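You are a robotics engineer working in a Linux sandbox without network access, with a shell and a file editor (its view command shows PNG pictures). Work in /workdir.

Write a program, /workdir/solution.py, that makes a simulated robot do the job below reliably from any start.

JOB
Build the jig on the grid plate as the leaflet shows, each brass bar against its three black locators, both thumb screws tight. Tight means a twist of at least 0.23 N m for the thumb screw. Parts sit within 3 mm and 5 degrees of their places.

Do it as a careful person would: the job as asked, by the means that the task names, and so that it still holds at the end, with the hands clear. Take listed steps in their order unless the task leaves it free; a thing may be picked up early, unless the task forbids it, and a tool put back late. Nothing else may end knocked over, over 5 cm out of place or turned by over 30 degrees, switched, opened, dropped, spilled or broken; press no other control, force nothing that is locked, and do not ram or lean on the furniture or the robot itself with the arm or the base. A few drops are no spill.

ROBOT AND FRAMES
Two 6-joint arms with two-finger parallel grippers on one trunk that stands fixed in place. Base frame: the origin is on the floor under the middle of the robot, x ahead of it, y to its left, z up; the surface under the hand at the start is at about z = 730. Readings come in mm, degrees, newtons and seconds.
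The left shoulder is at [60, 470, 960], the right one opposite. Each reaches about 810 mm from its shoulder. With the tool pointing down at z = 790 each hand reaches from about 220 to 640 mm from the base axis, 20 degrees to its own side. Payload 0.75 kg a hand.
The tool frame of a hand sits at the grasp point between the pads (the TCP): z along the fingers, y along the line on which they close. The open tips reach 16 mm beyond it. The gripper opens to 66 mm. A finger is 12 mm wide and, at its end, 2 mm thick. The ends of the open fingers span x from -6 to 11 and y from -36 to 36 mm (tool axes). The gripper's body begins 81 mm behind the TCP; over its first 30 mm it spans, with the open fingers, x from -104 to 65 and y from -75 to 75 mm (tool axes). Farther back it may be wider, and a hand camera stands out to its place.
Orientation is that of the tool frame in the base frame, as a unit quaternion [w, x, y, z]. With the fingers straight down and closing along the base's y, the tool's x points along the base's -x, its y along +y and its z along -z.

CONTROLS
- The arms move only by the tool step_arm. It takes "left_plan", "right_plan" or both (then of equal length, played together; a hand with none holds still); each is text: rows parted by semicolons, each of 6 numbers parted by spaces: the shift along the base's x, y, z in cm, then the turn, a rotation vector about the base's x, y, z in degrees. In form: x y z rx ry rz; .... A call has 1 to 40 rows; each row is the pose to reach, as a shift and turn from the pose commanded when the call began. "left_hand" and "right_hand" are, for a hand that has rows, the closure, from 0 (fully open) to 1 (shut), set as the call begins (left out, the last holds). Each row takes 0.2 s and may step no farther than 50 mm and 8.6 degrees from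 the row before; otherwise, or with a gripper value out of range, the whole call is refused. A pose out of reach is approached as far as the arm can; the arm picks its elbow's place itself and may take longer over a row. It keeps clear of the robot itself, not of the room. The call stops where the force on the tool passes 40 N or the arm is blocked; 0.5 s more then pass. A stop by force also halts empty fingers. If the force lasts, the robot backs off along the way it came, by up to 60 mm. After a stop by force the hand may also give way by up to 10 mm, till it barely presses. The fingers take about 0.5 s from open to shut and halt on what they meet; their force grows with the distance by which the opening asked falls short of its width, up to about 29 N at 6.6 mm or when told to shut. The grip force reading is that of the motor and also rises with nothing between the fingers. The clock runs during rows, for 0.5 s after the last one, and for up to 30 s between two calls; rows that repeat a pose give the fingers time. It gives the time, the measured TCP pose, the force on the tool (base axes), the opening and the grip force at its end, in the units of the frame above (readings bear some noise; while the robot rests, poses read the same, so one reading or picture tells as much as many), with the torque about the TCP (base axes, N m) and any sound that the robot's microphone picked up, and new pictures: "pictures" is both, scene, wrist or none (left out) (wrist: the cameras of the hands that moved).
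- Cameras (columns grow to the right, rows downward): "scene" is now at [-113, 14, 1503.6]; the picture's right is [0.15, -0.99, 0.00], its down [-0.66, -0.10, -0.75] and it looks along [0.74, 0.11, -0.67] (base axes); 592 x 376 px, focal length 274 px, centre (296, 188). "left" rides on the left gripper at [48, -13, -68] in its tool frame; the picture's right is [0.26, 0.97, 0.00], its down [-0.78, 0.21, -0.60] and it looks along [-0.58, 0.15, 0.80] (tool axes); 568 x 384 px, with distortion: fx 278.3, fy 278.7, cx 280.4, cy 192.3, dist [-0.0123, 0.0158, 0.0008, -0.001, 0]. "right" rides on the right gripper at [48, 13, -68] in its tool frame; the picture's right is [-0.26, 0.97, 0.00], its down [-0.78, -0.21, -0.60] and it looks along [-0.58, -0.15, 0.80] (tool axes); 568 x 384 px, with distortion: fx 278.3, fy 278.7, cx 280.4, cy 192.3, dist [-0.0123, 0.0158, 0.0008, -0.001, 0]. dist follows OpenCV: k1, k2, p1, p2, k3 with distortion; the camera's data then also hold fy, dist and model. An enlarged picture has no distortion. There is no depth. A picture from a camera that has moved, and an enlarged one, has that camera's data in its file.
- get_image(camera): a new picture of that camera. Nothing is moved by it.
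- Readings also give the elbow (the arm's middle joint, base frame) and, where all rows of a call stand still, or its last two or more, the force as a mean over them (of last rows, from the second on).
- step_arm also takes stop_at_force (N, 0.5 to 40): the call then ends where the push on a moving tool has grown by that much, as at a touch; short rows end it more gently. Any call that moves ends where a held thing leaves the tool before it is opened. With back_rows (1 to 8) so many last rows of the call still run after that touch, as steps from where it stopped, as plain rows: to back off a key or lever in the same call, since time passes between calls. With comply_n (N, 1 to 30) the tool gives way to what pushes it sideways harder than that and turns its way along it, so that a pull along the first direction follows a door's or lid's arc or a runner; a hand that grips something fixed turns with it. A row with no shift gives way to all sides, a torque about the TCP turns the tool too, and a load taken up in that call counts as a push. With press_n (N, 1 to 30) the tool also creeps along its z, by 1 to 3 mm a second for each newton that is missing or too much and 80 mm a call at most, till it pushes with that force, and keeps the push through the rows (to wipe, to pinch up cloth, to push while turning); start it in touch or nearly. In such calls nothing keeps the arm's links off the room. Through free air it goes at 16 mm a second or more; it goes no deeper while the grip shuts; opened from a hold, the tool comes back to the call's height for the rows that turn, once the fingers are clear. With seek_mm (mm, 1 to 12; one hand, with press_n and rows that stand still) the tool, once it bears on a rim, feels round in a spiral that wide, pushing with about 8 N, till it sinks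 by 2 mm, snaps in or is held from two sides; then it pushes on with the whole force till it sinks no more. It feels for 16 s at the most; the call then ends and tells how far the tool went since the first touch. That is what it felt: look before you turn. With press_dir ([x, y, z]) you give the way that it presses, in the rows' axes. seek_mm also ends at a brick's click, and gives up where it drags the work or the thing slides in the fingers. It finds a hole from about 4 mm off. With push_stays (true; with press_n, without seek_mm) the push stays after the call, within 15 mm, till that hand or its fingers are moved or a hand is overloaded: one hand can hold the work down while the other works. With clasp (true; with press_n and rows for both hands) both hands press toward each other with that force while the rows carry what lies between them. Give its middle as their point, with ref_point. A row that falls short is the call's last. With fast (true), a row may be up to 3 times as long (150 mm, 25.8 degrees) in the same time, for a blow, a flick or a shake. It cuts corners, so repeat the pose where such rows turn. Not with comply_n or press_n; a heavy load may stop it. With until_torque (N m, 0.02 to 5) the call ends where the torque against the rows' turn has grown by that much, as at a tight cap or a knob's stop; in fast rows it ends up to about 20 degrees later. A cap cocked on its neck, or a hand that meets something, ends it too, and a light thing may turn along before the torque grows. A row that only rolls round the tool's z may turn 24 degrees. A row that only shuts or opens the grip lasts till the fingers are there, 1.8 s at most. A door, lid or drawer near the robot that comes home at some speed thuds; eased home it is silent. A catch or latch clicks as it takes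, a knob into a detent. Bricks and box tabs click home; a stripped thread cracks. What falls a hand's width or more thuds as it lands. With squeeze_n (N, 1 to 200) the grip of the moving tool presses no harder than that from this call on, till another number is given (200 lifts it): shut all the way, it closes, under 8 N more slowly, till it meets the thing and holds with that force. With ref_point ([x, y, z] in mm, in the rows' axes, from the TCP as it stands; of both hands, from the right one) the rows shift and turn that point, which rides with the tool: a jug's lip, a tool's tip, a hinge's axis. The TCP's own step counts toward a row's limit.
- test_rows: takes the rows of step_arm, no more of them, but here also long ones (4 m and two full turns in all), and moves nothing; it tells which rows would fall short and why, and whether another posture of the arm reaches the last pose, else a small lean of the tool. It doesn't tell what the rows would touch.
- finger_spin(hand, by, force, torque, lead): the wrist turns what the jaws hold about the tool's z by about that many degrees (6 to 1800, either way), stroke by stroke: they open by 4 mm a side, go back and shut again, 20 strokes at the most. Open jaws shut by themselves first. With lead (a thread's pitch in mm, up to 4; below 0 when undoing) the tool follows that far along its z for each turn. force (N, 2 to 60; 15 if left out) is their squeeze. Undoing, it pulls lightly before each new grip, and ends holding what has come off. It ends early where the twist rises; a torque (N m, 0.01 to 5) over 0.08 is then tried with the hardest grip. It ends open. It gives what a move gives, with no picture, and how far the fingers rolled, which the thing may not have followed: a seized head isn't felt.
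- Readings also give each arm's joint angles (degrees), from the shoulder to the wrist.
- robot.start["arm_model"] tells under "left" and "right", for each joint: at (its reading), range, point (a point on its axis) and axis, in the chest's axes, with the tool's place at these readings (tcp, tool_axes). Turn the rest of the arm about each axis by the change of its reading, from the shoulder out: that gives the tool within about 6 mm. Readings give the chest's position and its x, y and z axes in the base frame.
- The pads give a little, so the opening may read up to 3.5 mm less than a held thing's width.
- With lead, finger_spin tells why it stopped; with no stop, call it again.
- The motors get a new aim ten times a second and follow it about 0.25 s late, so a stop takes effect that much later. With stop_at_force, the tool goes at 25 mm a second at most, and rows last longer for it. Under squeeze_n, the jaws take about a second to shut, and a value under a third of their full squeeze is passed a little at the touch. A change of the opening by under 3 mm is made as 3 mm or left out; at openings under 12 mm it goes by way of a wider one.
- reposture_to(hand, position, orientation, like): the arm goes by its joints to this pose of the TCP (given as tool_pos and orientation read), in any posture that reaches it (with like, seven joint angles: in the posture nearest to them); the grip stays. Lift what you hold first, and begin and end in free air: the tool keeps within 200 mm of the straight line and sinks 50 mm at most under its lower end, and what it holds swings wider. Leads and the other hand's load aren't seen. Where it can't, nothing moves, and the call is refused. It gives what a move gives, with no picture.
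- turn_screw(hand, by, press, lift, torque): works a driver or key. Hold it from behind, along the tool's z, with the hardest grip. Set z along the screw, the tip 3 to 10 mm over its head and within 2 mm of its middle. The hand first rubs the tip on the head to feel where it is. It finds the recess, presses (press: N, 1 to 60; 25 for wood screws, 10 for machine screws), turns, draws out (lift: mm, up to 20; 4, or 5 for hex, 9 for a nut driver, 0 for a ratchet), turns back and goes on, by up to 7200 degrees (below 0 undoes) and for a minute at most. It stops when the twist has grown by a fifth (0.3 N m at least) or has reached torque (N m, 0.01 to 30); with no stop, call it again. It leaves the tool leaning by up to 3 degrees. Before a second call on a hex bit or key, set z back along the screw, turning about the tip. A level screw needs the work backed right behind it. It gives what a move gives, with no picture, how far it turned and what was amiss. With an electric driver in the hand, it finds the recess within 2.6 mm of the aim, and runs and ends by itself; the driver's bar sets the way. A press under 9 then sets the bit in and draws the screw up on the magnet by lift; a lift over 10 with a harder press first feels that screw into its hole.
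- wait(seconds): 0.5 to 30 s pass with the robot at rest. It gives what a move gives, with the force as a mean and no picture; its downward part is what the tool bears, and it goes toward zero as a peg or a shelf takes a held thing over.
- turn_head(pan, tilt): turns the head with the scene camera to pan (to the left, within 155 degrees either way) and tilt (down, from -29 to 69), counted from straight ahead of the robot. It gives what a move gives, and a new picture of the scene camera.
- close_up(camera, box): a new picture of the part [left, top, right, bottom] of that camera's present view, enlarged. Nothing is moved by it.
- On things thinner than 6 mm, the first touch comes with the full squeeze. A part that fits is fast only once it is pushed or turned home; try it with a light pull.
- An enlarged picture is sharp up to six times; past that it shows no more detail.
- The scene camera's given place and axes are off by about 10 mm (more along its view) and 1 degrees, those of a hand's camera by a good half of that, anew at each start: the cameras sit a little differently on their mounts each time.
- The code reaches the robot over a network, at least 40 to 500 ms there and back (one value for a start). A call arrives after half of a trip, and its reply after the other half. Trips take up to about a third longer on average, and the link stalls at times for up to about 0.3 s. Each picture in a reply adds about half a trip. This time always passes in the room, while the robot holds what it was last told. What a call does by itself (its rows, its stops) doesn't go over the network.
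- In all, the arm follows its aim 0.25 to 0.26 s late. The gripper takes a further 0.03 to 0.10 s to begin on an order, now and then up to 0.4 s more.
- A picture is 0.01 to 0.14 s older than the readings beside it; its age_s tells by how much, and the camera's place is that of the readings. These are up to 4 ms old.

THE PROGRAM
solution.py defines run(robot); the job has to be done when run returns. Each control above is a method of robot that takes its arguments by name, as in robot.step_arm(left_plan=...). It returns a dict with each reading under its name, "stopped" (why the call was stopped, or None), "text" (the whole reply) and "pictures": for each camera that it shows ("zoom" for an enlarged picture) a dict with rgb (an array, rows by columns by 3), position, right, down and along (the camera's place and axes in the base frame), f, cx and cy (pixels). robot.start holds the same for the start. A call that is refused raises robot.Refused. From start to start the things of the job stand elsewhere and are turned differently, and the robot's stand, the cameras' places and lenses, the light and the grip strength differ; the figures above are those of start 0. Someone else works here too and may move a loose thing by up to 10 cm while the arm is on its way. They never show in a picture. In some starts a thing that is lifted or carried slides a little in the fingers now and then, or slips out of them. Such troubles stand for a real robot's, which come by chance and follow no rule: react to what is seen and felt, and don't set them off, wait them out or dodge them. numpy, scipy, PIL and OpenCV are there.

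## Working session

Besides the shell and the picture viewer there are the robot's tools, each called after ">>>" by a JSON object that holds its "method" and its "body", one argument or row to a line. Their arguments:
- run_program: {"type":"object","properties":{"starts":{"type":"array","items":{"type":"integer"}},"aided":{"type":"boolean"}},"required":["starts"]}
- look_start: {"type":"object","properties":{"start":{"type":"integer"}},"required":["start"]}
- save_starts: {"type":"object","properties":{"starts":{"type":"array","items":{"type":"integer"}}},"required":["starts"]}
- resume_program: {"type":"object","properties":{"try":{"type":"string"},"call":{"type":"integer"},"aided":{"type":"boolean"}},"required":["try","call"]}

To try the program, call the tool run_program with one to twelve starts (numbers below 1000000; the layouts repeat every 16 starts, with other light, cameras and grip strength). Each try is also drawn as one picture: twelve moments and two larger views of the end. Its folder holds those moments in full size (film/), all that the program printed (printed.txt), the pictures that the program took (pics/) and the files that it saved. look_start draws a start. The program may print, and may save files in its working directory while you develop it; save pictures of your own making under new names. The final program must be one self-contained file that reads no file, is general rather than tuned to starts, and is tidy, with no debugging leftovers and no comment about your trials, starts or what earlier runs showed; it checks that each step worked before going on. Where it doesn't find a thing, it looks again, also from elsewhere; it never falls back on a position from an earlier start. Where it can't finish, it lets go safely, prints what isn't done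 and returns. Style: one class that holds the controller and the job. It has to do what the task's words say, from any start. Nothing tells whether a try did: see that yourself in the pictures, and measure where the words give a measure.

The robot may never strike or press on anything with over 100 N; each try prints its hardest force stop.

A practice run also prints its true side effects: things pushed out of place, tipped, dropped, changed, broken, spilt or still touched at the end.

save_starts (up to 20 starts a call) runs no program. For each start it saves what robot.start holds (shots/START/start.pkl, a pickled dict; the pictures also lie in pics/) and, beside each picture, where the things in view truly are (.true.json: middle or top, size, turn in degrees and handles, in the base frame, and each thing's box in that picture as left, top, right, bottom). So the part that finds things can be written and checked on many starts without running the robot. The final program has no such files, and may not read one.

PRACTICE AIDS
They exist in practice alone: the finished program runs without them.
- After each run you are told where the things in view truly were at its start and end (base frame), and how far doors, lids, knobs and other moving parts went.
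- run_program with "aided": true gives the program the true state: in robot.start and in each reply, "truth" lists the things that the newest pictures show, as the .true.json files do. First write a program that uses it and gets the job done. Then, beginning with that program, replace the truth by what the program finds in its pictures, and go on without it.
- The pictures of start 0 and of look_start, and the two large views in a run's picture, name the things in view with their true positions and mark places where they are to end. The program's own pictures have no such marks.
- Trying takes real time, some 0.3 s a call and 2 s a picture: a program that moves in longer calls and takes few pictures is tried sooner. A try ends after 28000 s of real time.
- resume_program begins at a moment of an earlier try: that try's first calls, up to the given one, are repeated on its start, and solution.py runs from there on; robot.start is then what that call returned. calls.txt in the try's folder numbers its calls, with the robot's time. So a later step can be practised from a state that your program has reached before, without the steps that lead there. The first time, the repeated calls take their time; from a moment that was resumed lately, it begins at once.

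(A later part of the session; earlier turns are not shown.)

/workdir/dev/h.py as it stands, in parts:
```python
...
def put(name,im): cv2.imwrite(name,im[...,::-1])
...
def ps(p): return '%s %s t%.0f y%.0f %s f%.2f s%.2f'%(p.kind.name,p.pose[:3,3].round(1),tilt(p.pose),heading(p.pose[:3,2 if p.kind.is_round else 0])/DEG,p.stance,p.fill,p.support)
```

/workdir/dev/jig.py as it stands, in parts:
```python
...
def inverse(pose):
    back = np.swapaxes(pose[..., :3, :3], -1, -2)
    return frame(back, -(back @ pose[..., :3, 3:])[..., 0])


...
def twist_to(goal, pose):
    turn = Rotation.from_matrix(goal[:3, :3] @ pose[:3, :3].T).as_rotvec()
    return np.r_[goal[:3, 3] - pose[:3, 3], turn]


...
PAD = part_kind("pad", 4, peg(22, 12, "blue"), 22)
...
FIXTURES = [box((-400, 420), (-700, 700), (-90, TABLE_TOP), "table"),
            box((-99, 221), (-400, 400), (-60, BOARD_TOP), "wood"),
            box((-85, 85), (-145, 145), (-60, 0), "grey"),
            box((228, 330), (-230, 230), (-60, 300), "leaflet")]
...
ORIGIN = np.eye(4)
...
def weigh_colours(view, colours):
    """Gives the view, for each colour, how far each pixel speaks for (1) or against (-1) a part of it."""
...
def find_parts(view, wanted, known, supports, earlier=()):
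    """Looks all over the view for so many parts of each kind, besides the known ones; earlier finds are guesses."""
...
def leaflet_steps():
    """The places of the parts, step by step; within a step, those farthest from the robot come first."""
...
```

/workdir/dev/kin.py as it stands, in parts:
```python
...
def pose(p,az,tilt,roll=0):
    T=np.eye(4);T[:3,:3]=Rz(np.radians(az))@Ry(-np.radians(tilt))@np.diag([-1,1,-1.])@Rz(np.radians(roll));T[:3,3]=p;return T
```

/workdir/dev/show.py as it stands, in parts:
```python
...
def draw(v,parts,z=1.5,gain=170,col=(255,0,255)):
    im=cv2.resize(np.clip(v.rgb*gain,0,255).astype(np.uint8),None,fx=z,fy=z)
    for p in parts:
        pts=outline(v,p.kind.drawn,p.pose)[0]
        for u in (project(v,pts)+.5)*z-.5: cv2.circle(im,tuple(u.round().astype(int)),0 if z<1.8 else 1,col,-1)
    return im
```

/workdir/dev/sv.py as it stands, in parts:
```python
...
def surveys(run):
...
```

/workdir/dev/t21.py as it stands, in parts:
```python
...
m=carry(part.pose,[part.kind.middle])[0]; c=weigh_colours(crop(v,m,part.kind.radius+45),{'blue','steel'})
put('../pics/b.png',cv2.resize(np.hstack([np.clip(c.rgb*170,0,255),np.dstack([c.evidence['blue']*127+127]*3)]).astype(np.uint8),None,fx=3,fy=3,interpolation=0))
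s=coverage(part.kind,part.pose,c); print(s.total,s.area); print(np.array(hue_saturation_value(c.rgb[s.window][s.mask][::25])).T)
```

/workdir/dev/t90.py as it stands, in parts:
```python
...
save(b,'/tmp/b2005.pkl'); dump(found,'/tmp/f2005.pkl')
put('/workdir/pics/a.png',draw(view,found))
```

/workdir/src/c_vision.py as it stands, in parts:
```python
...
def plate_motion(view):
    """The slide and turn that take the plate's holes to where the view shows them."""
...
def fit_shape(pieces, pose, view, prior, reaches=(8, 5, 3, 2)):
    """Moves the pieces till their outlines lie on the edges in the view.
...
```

>>> {"method": "run_program", "body": {
  "starts": [2005,2023,2001,2002,2004,2008,2011]
}}

```text
start 2005: the program ran to its end; ended at 1592 s after 466 calls; force stops 0; side effects: none; picture: runs/044_start2005/film.png
truly, at the start (base frame, mm): rest pad middle [459.0, 170.0, 756.0], turned -90.0 degrees; rest pad middle [384.0, 54.0, 742.0], turned 177.0 degrees; locator middle [521.0, 170.0, 763.0], turned -90.0 degrees; locator middle [489.0, 230.0, 763.0], turned 127.0 degrees; locator middle [521.0, 290.0, 763.0], turned -90.0 degrees; heel post middle [394.0, 284.0, 750.0], turned 91.0 degrees; brass bar middle [624.0, 190.0, 750.0], turned -90.0 degrees; strap clamp middle [656.0, 299.0, 748.0], turned -108.0 degrees; rest pad middle [388.0, -373.0, 742.0], turned -60.0 degrees; rest pad middle [479.0, -428.0, 742.0], turned -86.0 degrees; locator middle [521.0, -210.0, 763.0], turned -90.0 degrees; locator middle [403.0, -249.0, 749.0], turned -106.0 degrees; locator middle [521.0, -330.0, 763.0], turned -90.0 degrees; heel post middle [375.0, -184.0, 750.0], turned 169.0 degrees; brass bar middle [624.0, -230.0, 750.0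], turned -90.0 degrees; strap clamp middle [681.0, -320.0, 748.0], turned 31.0 degrees
truly, at the end (base frame, mm): rest pad middle [549.0, 40.0, 762.0], turned -150.0 degrees; rest pad middle [489.0, 40.0, 762.0], turned 170.0 degrees; locator middle [521.0, 170.0, 763.0], turned -90.0 degrees; locator middle [489.0, 230.0, 763.0], turned 127.0 degrees; locator middle [521.0, 290.0, 763.0], turned -90.0 degrees; heel post middle [394.0, 284.0, 750.0], turned 91.0 degrees; brass bar middle [624.0, 190.0, 750.0], turned -90.0 degrees; strap clamp middle [656.0, 299.0, 748.0], turned -108.0 degrees; rest pad middle [489.0, -80.0, 762.0], turned -53.0 degrees; rest pad middle [549.0, -80.0, 762.0], turned -151.0 degrees; locator middle [521.0, -210.0, 763.0], turned -90.0 degrees; locator middle [403.0, -249.0, 749.0], turned -106.0 degrees; locator middle [521.0, -330.0, 763.0], turned -90.0 degrees; heel post middle [375.0, -184.0, 750.0], turned 169.0 degrees; brass bar middle [624.0, -230.0, 750.0], turned -90.0 degrees; strap clamp middle [681.0, -320.0, 748.0], turned 31.0 degrees
the pad is not where it was
the pad is not where it was
no loose pad is seen
no loose pad is seen
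the pad is not where it was
no loose pad is seen
no loose pad is seen
no loose pad is seen
no loose pad is seen
the pad is not where it was
no loose pad is seen
no loose pad is seen
stopped: gave up on a pad
not done: pad at (30, -60) on the plate
not done: locator at (60, 60) on the plate
not done: locator at (60, -60) on the plate
not done: locator at (30, 30) on the plate
not done: locator at (30, -30) on the plate
not done: locator at (-30, 30) on the plate
not done: locator at (-30, -30) on the plate
not done: red pin at (60, 0) on the plate
not done: datum ball at (-60, 0) on the plate
not done: heel post at (0, 120) on the plate
not done: heel post at (0, -120) on the plate
not done: brass bar at (-4, 60) on the plate
not done: brass bar at (-4, -60) on the plate
not done: strap at (0, 90) on the plate
not done: strap at (0, -90) on the plate
not done: thumb screw at (0, 90) on the plate
not done: thumb screw at (0, -90) on the plate

start 2023: the program ran to its end; ended at 1537 s after 552 calls; force stops 0; side effects: none; picture: runs/044_start2023/film.png
truly, at the start (base frame, mm): rest pad middle [452.0, 344.0, 742.0], turned 66.0 degrees; rest pad middle [474.0, 441.0, 742.0], turned 144.0 degrees; locator middle [571.0, 220.0, 763.0], turned -90.0 degrees; locator middle [453.0, 274.0, 749.0], turned 32.0 degrees; locator middle [571.0, 340.0, 763.0], turned -90.0 degrees; heel post middle [418.0, 42.0, 750.0], turned -48.0 degrees; brass bar middle [674.0, 240.0, 750.0], turned -90.0 degrees; strap clamp middle [763.0, 309.0, 748.0], turned -18.0 degrees; rest pad middle [418.0, -359.0, 742.0], turned 21.0 degrees; rest pad middle [449.0, -16.0, 742.0], turned 91.0 degrees; locator middle [461.0, -179.0, 749.0], turned 120.0 degrees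; locator middle [571.0, -220.0, 763.0], turned -90.0 degrees; locator middle [460.0, -338.0, 746.0], turned -91.0 degrees; heel post middle [530.0, -380.0, 750.0], turned 103.0 degrees; brass bar middle [674.0, -180.0, 750.0], turned -90.0 degrees; strap clamp middle [735.0, -275.0, 748.0], turned 114.0 degrees
truly, at the end (base frame, mm): locator middle [540.0, 60.0, 769.0], turned -87.0 degrees; locator middle [600.0, 59.0, 769.0], turned -22.0 degrees; locator middle [630.0, 89.0, 769.0], turned -150.0 degrees; heel post middle [570.0, 149.0, 770.0], turned -135.0 degrees; brass bar middle [566.0, 90.0, 782.0], turned -90.0 degrees; strap clamp middle [571.0, 119.0, 796.0], turned -89.0 degrees; locator middle [540.0, 0.0, 769.0], turned 173.0 degrees; locator middle [599.0, 0.0, 769.0], turned -151.0 degrees; brass bar middle [565.0, -30.0, 782.0], turned -90.0 degrees; strap clamp middle [570.0, -60.0, 796.0], turned -88.0 degrees; datum ball middle [510.0, 30.0, 774.0], turned 1.0 degrees; setting post middle [630.0, 29.0, 776.0], turned -153.0 degrees; thumb screw middle [570.0, 120.0, 789.0], turned -99.0 degrees; thumb screw middle [569.0, -60.0, 789.0], turned 130.0 degrees
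the pad is not where it was

start 2001: the program ran to its end; ended at 1364 s after 520 calls; force stops 0; side effects: none; picture: runs/044_start2001/film.png
truly, at the start (base frame, mm): rest pad middle [370.0, 129.0, 742.0], turned -98.0 degrees; rest pad middle [411.0, 235.0, 742.0], turned 76.0 degrees; locator middle [492.0, 169.0, 761.0], turned 92.0 degrees; locator middle [345.0, 196.0, 749.0], turned -7.0 degrees; locator middle [521.0, 290.0, 763.0], turned -90.0 degrees; heel post middle [383.0, 283.0, 750.0], turned 10.0 degrees; brass bar middle [624.0, 190.0, 750.0], turned -90.0 degrees; strap clamp middle [640.0, 360.0, 748.0], turned -26.0 degrees; rest pad middle [395.0, 49.0, 742.0], turned 19.0 degrees; rest pad middle [391.0, -256.0, 742.0], turned -175.0 degrees; locator middle [521.0, -210.0, 763.0], turned -90.0 degrees; locator middle [410.0, -290.0, 746.0], turned 91.0 degrees; locator middle [521.0, -330.0, 763.0], turned -90.0 degrees; heel post middle [421.0, -195.0, 762.0], turned 61.0 degrees; brass bar middle [624.0, -230.0, 750.0], turned -90.0 degrees; strap clamp middle [645.0, -311.0, 748.0], turned -44.0 degrees
truly, at the end (base frame, mm): rest pad middle [490.0, 40.0, 762.0], turned -96.0 degrees; rest pad middle [550.0, 39.0, 762.0], turned -153.0 degrees; locator middle [490.0, 9.0, 769.0], turned 18.0 degrees; locator middle [549.0, 9.0, 769.0], turned -171.0 degrees; locator middle [580.0, 39.0, 769.0], turned -112.0 degrees; heel post middle [520.0, 99.0, 770.0], turned -94.0 degrees; brass bar middle [516.0, 39.0, 782.0], turned -90.0 degrees; strap clamp middle [520.0, 70.0, 796.0], turned -89.0 degrees; locator middle [490.0, -50.0, 769.0], turned -112.0 degrees; locator middle [549.0, -51.0, 769.0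], turned -86.0 degrees; brass bar middle [515.0, -80.0, 782.0], turned -90.0 degrees; strap clamp middle [518.0, -110.0, 796.0], turned 91.0 degrees; datum ball middle [459.0, -20.0, 774.0], turned -155.0 degrees; setting post middle [579.0, -21.0, 776.0], turned -45.0 degrees; thumb screw middle [520.0, 69.0, 789.0], turned -20.0 degrees; thumb screw middle [519.0, -111.0, 789.0], turned 66.0 degrees

start 2002: the program ran to its end; ended at 1337 s after 548 calls; force stops 0; side effects: none; picture: runs/044_start2002/film.png
truly, at the start (base frame, mm): rest pad middle [396.0, 361.0, 742.0], turned 73.0 degrees; rest pad middle [391.0, 245.0, 742.0], turned -28.0 degrees; locator middle [521.0, 170.0, 763.0], turned -90.0 degrees; locator middle [488.0, 221.0, 761.0], turned 142.0 degrees; locator middle [521.0, 290.0, 763.0], turned -90.0 degrees; heel post middle [408.0, 224.0, 744.0], turned 96.0 degrees; brass bar middle [651.0, 147.0, 750.0], turned 14.0 degrees; strap clamp middle [687.0, 336.0, 748.0], turned -137.0 degrees; rest pad middle [365.0, -117.0, 742.0], turned 87.0 degrees; rest pad middle [370.0, -78.0, 742.0], turned 94.0 degrees; locator middle [401.0, -239.0, 749.0], turned 16.0 degrees; locator middle [521.0, -270.0, 763.0], turned -90.0 degrees; locator middle [374.0, -354.0, 744.0], turned -90.0 degrees; heel post middle [387.0, -179.0, 750.0], turned -148.0 degrees; brass bar middle [607.0, -239.0, 750.0], turned -136.0 degrees; strap clamp middle [589.0, -396.0, 748.0], turned 59.0 degrees
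truly, at the end (base frame, mm): locator middle [488.0, 10.0, 769.0], turned -152.0 degrees; locator middle [549.0, 10.0, 769.0], turned 105.0 degrees; locator middle [579.0, 40.0, 769.0], turned -45.0 degrees; heel post middle [519.0, 100.0, 770.0], turned 178.0 degrees; brass bar middle [515.0, 40.0, 782.0], turned 90.0 degrees; strap clamp middle [519.0, 70.0, 796.0], turned 90.0 degrees; locator middle [489.0, -49.0, 769.0], turned 105.0 degrees; locator middle [578.0, -80.0, 769.0], turned 0.0 degrees; locator middle [548.0, -49.0, 769.0], turned -24.0 degrees; brass bar middle [514.0, -79.0, 782.0], turned -90.0 degrees; strap clamp middle [518.0, -110.0, 796.0], turned 90.0 degrees; datum ball middle [458.0, -20.0, 774.0], turned 26.0 degrees; setting post middle [578.0, -20.0, 776.0], turned 35.0 degrees; thumb screw middle [518.0, 70.0, 789.0], turned 154.0 degrees; thumb screw middle [518.0, -110.0, 789.0], turned 60.0 degrees
the locator is not where it was

start 2004: the program ran to its end; ended at 1448 s after 526 calls; force stops 0; side effects: none; picture: runs/044_start2004/film.png
truly, at the start (base frame, mm): rest pad middle [412.0, 223.0, 742.0], turned -60.0 degrees; rest pad middle [403.0, 353.0, 742.0], turned -98.0 degrees; locator middle [413.0, 162.0, 749.0], turned 120.0 degrees; locator middle [488.0, 223.0, 761.0], turned -62.0 degrees; locator middle [414.0, 307.0, 749.0], turned 28.0 degrees; heel post middle [367.0, 120.0, 750.0], turned 125.0 degrees; brass bar middle [624.0, 190.0, 750.0], turned -90.0 degrees; strap clamp middle [648.0, 392.0, 741.0], turned 0.0 degrees; rest pad middle [365.0, -66.0, 742.0], turned -170.0 degrees; rest pad middle [396.0, -312.0, 742.0], turned -143.0 degrees; locator middle [425.0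, -201.0, 761.0], turned -40.0 degrees; locator middle [521.0, -270.0, 763.0], turned -90.0 degrees; locator middle [492.0, -345.0, 761.0], turned 9.0 degrees; heel post middle [388.0, -362.0, 750.0], turned 25.0 degrees; brass bar middle [624.0, -230.0, 750.0], turned -90.0 degrees; strap clamp middle [634.0, -341.0, 748.0], turned 50.0 degrees
truly, at the end (base frame, mm): rest pad middle [490.0, 40.0, 762.0], turned -58.0 degrees; rest pad middle [550.0, 40.0, 762.0], turned 10.0 degrees; locator middle [490.0, 10.0, 769.0], turned 25.0 degrees; locator middle [550.0, 9.0, 769.0], turned -105.0 degrees; locator middle [580.0, 39.0, 769.0], turned -19.0 degrees; heel post middle [520.0, 99.0, 770.0], turned 1.0 degrees; brass bar middle [516.0, 40.0, 782.0], turned -90.0 degrees; strap clamp middle [520.0, 70.0, 796.0], turned -90.0 degrees; locator middle [490.0, -50.0, 769.0], turned 68.0 degrees; locator middle [550.0, -50.0, 769.0], turned -146.0 degrees; brass bar middle [516.0, -80.0, 782.0], turned -90.0 degrees; strap clamp middle [519.0, -110.0, 796.0], turned 91.0 degrees; datum ball middle [460.0, -21.0, 774.0], turned 162.0 degrees; setting post middle [580.0, -21.0, 776.0], turned -71.0 degrees; thumb screw middle [520.0, 70.0, 789.0], turned -104.0 degrees; thumb screw middle [520.0, -111.0, 789.0], turned 100.0 degrees

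start 2008: the program ran to its end; ended at 1395 s after 493 calls; force stops 0; side effects: none; picture: runs/044_start2008/film.png
truly, at the start (base frame, mm): rest pad middle [408.0, -54.0, 742.0], turned 13.0 degrees; rest pad middle [368.0, 158.0, 742.0], turned 117.0 degrees; locator middle [489.0, 168.0, 763.0], turned 157.0 degrees; locator middle [521.0, 230.0, 763.0], turned -90.0 degrees; locator middle [404.0, 314.0, 749.0], turned 130.0 degrees; heel post middle [398.0, 230.0, 750.0], turned 52.0 degrees; brass bar middle [609.0, 182.0, 750.0], turned -82.0 degrees; strap clamp middle [585.0, 316.0, 748.0], turned 110.0 degrees; rest pad middle [378.0, -414.0, 742.0], turned 17.0 degrees; rest pad middle [366.0, -89.0, 742.0], turned 24.0 degrees; locator middle [521.0, -210.0, 763.0], turned -90.0 degrees; locator middle [521.0, -270.0, 763.0], turned -90.0 degrees; locator middle [521.0, -330.0, 763.0], turned -90.0 degrees; heel post middle [409.0, -393.0, 744.0], turned 49.0 degrees; brass bar middle [653.0, -158.0, 750.0], turned -175.0 degrees; strap clamp middle [594.0, -294.0, 748.0], turned 25.0 degrees
truly, at the end (base frame, mm): rest pad middle [489.0, 40.0, 762.0], turned 54.0 degrees; rest pad middle [549.0, 40.0, 762.0], turned 50.0 degrees; locator middle [489.0, 10.0, 769.0], turned 163.0 degrees; locator middle [549.0, 10.0, 769.0], turned -136.0 degrees; locator middle [579.0, 40.0, 769.0], turned 55.0 degrees; heel post middle [519.0, 100.0, 770.0], turned 61.0 degrees; brass bar middle [515.0, 40.0, 782.0], turned -90.0 degrees; strap clamp middle [518.0, 71.0, 796.0], turned 91.0 degrees; locator middle [489.0, -50.0, 769.0], turned -156.0 degrees; locator middle [549.0, -50.0, 769.0], turned -14.0 degrees; locator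 middle [579.0, -80.0, 769.0], turned -25.0 degrees; brass bar middle [515.0, -80.0, 782.0], turned 90.0 degrees; strap clamp middle [519.0, -110.0, 796.0], turned 91.0 degrees; datum ball middle [459.0, -20.0, 774.0], turned -122.0 degrees; setting post middle [579.0, -20.0, 776.0], turned -174.0 degrees; thumb screw middle [519.0, 70.0, 789.0], turned 155.0 degrees

start 2011: the program ran to its end; ended at 1197 s after 491 calls; force stops 0; side effects: none; picture: runs/044_start2011/film.png
truly, at the start (base frame, mm): rest pad middle [374.0, 170.0, 742.0], turned -114.0 degrees; rest pad middle [386.0, 260.0, 742.0], turned -113.0 degrees; locator middle [521.0, 170.0, 763.0], turned -90.0 degrees; locator middle [489.0, 229.0, 763.0], turned -173.0 degrees; locator middle [521.0, 290.0, 763.0], turned -90.0 degrees; heel post middle [404.0, 351.0, 750.0], turned 88.0 degrees; brass bar middle [624.0, 190.0, 750.0], turned -90.0 degrees; strap clamp middle [651.0, 336.0, 748.0], turned 12.0 degrees; rest pad middle [379.0, -150.0, 742.0], turned -143.0 degrees; rest pad middle [380.0, -223.0, 742.0], turned 142.0 degrees; locator middle [521.0, -210.0, 763.0], turned -90.0 degrees; locator middle [407.0, -285.0, 749.0], turned 47.0 degrees; locator middle [424.0, -346.0, 761.0], turned -161.0 degrees; heel post middle [419.0, -429.0, 750.0], turned 69.0 degrees; brass bar middle [624.0, -230.0, 750.0], turned -90.0 degrees; strap clamp middle [684.0, -372.0, 748.0], turned 177.0 degrees
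truly, at the end (base frame, mm): rest pad middle [490.0, 39.0, 762.0], turned -122.0 degrees; rest pad middle [550.0, 39.0, 762.0], turned -154.0 degrees; locator middle [490.0, 9.0, 769.0], turned -101.0 degrees; locator middle [550.0, 9.0, 769.0], turned 103.0 degrees; locator middle [580.0, 39.0, 769.0], turned -39.0 degrees; heel post middle [520.0, 99.0, 770.0], turned -111.0 degrees; brass bar middle [516.0, 39.0, 782.0], turned -90.0 degrees; strap clamp middle [521.0, 69.0, 796.0], turned -90.0 degrees; locator middle [490.0, -51.0, 769.0], turned -19.0 degrees; locator middle [550.0, -51.0, 769.0], turned 122.0 degrees; locator middle [580.0, -81.0, 769.0], turned 150.0 degrees; heel post middle [520.0, -141.0, 770.0], turned 68.0 degrees; brass bar middle [516.0, -81.0, 782.0], turned -90.0 degrees; strap clamp middle [519.0, -111.0, 796.0], turned -90.0 degrees; datum ball middle [460.0, -21.0, 774.0], turned 6.0 degrees; setting post middle [580.0, -21.0, 776.0], turned 174.0 degrees
```

```bash
cd /workdir; ls runs/044_start2005/pics/*.png | xargs -n1 basename | sed 's/.png//' | awk -F_ '{printf "%s%s ", $1, substr($2,1,1)}' | fold -w 200
```

```text
000l 000r 000s 004s 005z 006z 007z 008z 009z 010z 011l 012l 014l 015l 017l 018l 019l 021l 022l 025r 027r 028r 030r 031r 033r 034r 036r 037r 040z 041z 042z 043z 044z 045z 046l 057l 058l 071l 074r 079z 
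080z 081z 082z 083z 084z 085r 087r 094r 097r 108r 113z 114z 115z 116z 117z 118z 119l 125l 126l 136l 139r 144r 145r 155r 156r 158r 159r 160r 161r 162r 163r 165r 166r 167r 168r 170r 171r 173l 175l 177r 
180l 181l 182l 183l 184l 185l 189z 190z 191z 192z 193z 194z 195r 196r 198r 199r 200r 201r 202r 203r 205r 207l 208l 211r 213l 214l 215l 216l 218l 219l 220l 221l 222l 223l 224l 226l 229z 230z 231z 232z 
233z 234z 235r 236r 237r 239r 240r 241r 243l 246r 247r 248r 249r 250r 251r 252r 253r 255r 256r 258l 259l 260l 263r 267z 268z 269z 270z 271z 272z 273r 274r 275r 277r 278r 279r 280r 281r 282r 283r 284r 
286r 287r 288r 290l 291l 292l 293l 294l 295l 297l 298l 299l 302z 303z 304z 305z 306z 307z 308r 309r 310r 311r 312r 314r 316l 318r 319r 320r 321r 324l 325l 326l 327l 328l 329l 330l 331l 333l 334l 335l 
336l 337l 338l 339l 342z 343z 344z 345z 346z 347z 348r 350r 351r 352r 353r 354r 355r 356r 357r 358r 359r 360r 361r 363r 364r 366l 367l 368l 369l 370l 371l 372l 373l 374l 375l 379z 380z 381z 382z 383z 
384z 385r 386r 387r 388r 389r 390r 391r 392r 393r 394r 395r 397r 399l 400l 402r 404l 405l 406l 407l 408l 410l 411l 412l 415z 416z 417z 418z 419z 420z 421r 422r 423r 424r 425r 426r 427r 428r 429r 430r 
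432r 433r 434r 435r 437l 439r 441l 442l 445r 449z 450z 451z 452z 453z 454z 455r 456r 457r 458r 459r 460r 461r 462r 463r 464r 465r 467r 468r 469r 470r 472l 473l 475r 477l 478l 479l 480l 481l 482l 485z 
486z 487z 488z 489z 490z 491r 493r 494r 495r 496r 497r 498r 499r 500r 502l 503l 504l 505l 506l 507l 508l 509l 510l 511l 512l 513l 515l 516l 517l 520z 521z 522z 523z 524z 525z 
```

View /workdir/runs/044_start2005/film.png

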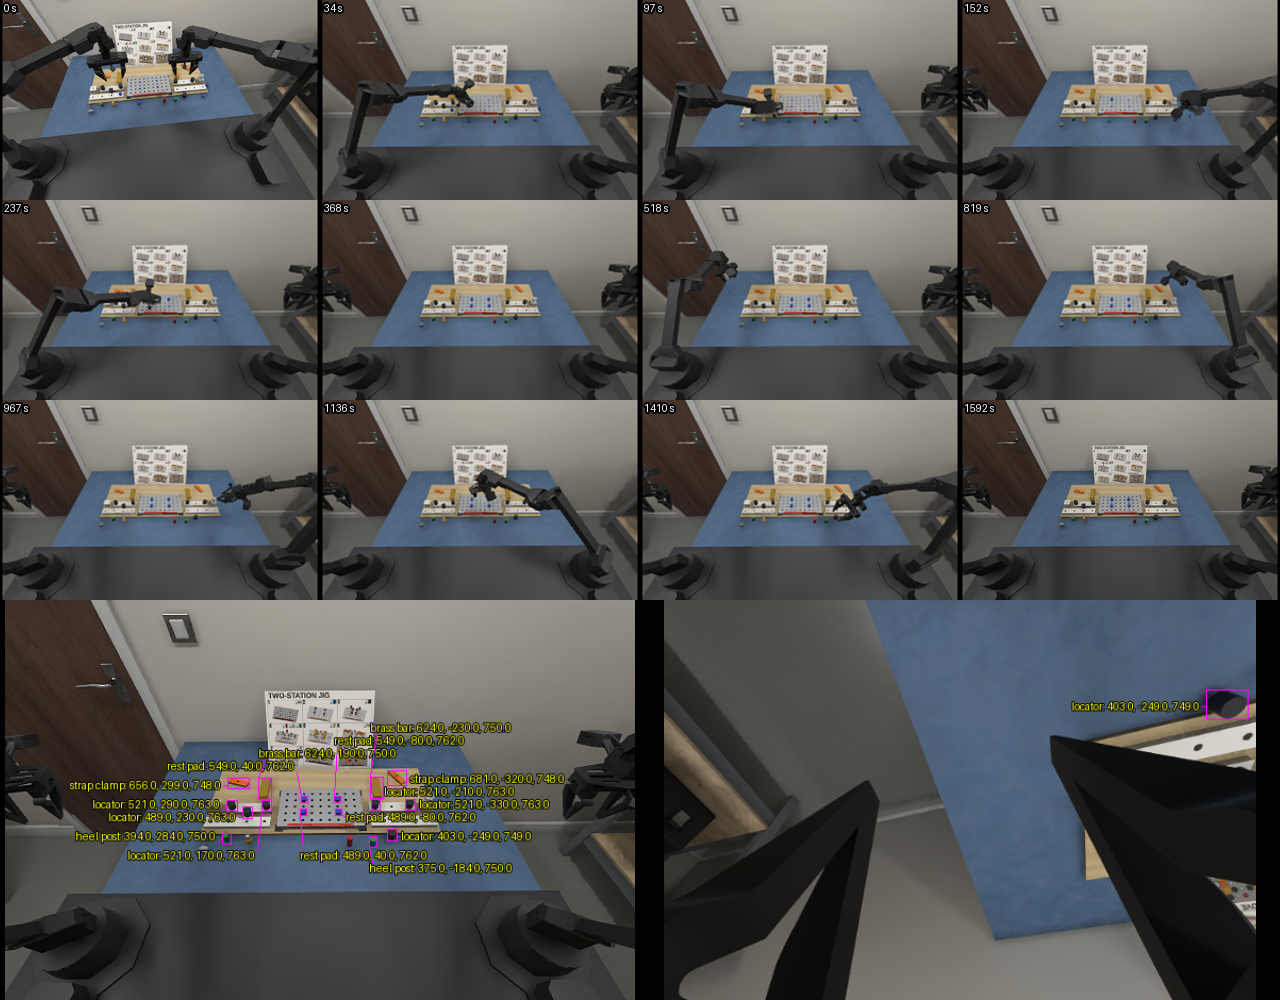

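```bash
cd /workdir/dev; cat > t95.py <<'EOF'
from sv import *
run='044_start2005'; S=leaflet_steps()[0]; ims=[]
for n,v in surveys(run):
    if n>240: break
    if n<100: continue
    v.pose=inverse(plate_motion(v))@v.pose
    known=[Record(kind=PAD,pose=s.pose) for s in S if (s.pose[1,3]>0 and (n>150 or s.pose[0,3]>0)) or (n>150 and s.pose[0,3]<0)]
    sup=[(FIXTURES,ORIGIN)]+[(PAD.pieces,p.pose) for p in known]; v.blockers=sup
    P=find_parts(v,[(PAD,4-len(known))],known,sup); print(n,[ps(p)+' sc%.0f'%p.score for p in P])
    if n<150:
        weigh_colours(v,{'blue','steel'}); e=np.clip(128+127*v.evidence['blue'],0,255).astype(np.uint8)
        ims=[draw(v,P,1),np.dstack([e]*3)]
    for s in S:
        v.blockers=[]; pose,sp=fit_shape(PAD.drawn,s.pose,v,lambda pose:twist_to(pose,s.pose)/[1,1,1,.01,.01,1]); print('    slot',s.pose[:2,3],'support %.2f'%sp)
put('/workdir/pics/a.png',np.vstack([i[:600] for i in ims]))
import cv2
N='074r 085r 087r 094r 097r 108r 156r 158r 159r 160r 161r 162r 163r 165r 166r 167r'.split(); ims=[]
for n in N:
    im=cv2.imread('../runs/%s/pics/%s_right.png'%(run,n[:3]))[::-1,::-1]; im=cv2.resize(im,(426,288),interpolation=cv2.INTER_AREA); cv2.putText(im,n,(3,14),0,.5,(0,255,255),1); ims.append(im)
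cv2.imwrite('../pics/b.png',np.vstack([np.hstack(ims[i:i+4]) for i in range(0,16,4)]))
EOF
python t95.py; grep -n "def likeness" -B12 -A40 ../src/c_vision.py
```

```text
113 ['pad [-131.3 -353.3  -20. ] t0 y79 level f0.87 s0.81 sc721', 'pad [-135.3   73.9  -20. ] t0 y5 level f0.90 s0.78 sc679']
    slot [30. 60.] support 0.88
    slot [ 30. -60.] support 0.87
    slot [-30.  60.] support 0.03
    slot [-30. -60.] support 0.02
189 []
    slot [30. 60.] support 0.88
    slot [ 30. -60.] support 0.87
    slot [-30.  60.] support 0.88
    slot [-30. -60.] support 0.88
229 []
    slot [30. 60.] support 0.88
    slot [ 30. -60.] support 0.87
    slot [-30.  60.] support 0.88
    slot [-30. -60.] support 0.88
221-def hue_saturation_value(rgb):
222-    red, green, blue = np.moveaxis(rgb, -1, 0)
223-    value = np.maximum(np.maximum(red, green), blue)
224-    hue = np.arctan2(np.sqrt(3) * (green - blue), 2 * red - green - blue) / DEG
225-    return hue, (value - np.minimum(np.minimum(red, green), blue)) / (value + 0.04), value
226-
227-
228-# Middle and half width of the hue, and the least saturation. Brass also mirrors its surroundings.
229-PAINTS = {"blue": [(223, 12, 0.45)], "green": [(131, 28, 0.25)], "red": [(0, 9, 0.42)], "orange": [(23, 8, 0.56)],
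230-          "brass": [(44, 9, 0.5), (57, 8, 0.22)]}
231-
232-
233:def likeness(rgb, colour):
234-    """From 0 to 1, how far these pixels have that colour."""
235-    hue, saturation, value = hue_saturation_value(rgb)
236-    if colour in ("finger", "hole"):
237-        return ramp(value, 0.7, 0.5)
238-    if colour == "black":
239-        warm_glow = 0.07 * (abs(hue - 25) < 35) * ramp(value, 0.42, 0.3)
240-        return ramp(value, 0.62, 0.5) * ramp(saturation * (value + 0.04) - warm_glow, 0.1, 0.06)
241-    if colour == "steel":
242-        return ramp(saturation, 0.25, 0.16) * ramp(value, 0.25, 0.42)
243-    if colour == "orange":
244-        saturation = saturation * np.maximum(value, 1)  # glare adds white
245-    return np.max([ramp(abs(wrap(hue - middle, 360)), width + 5, width) * ramp(saturation, least, least + 0.12)
246-                   for middle, width, least in PAINTS[colour]], 0)
247-
```

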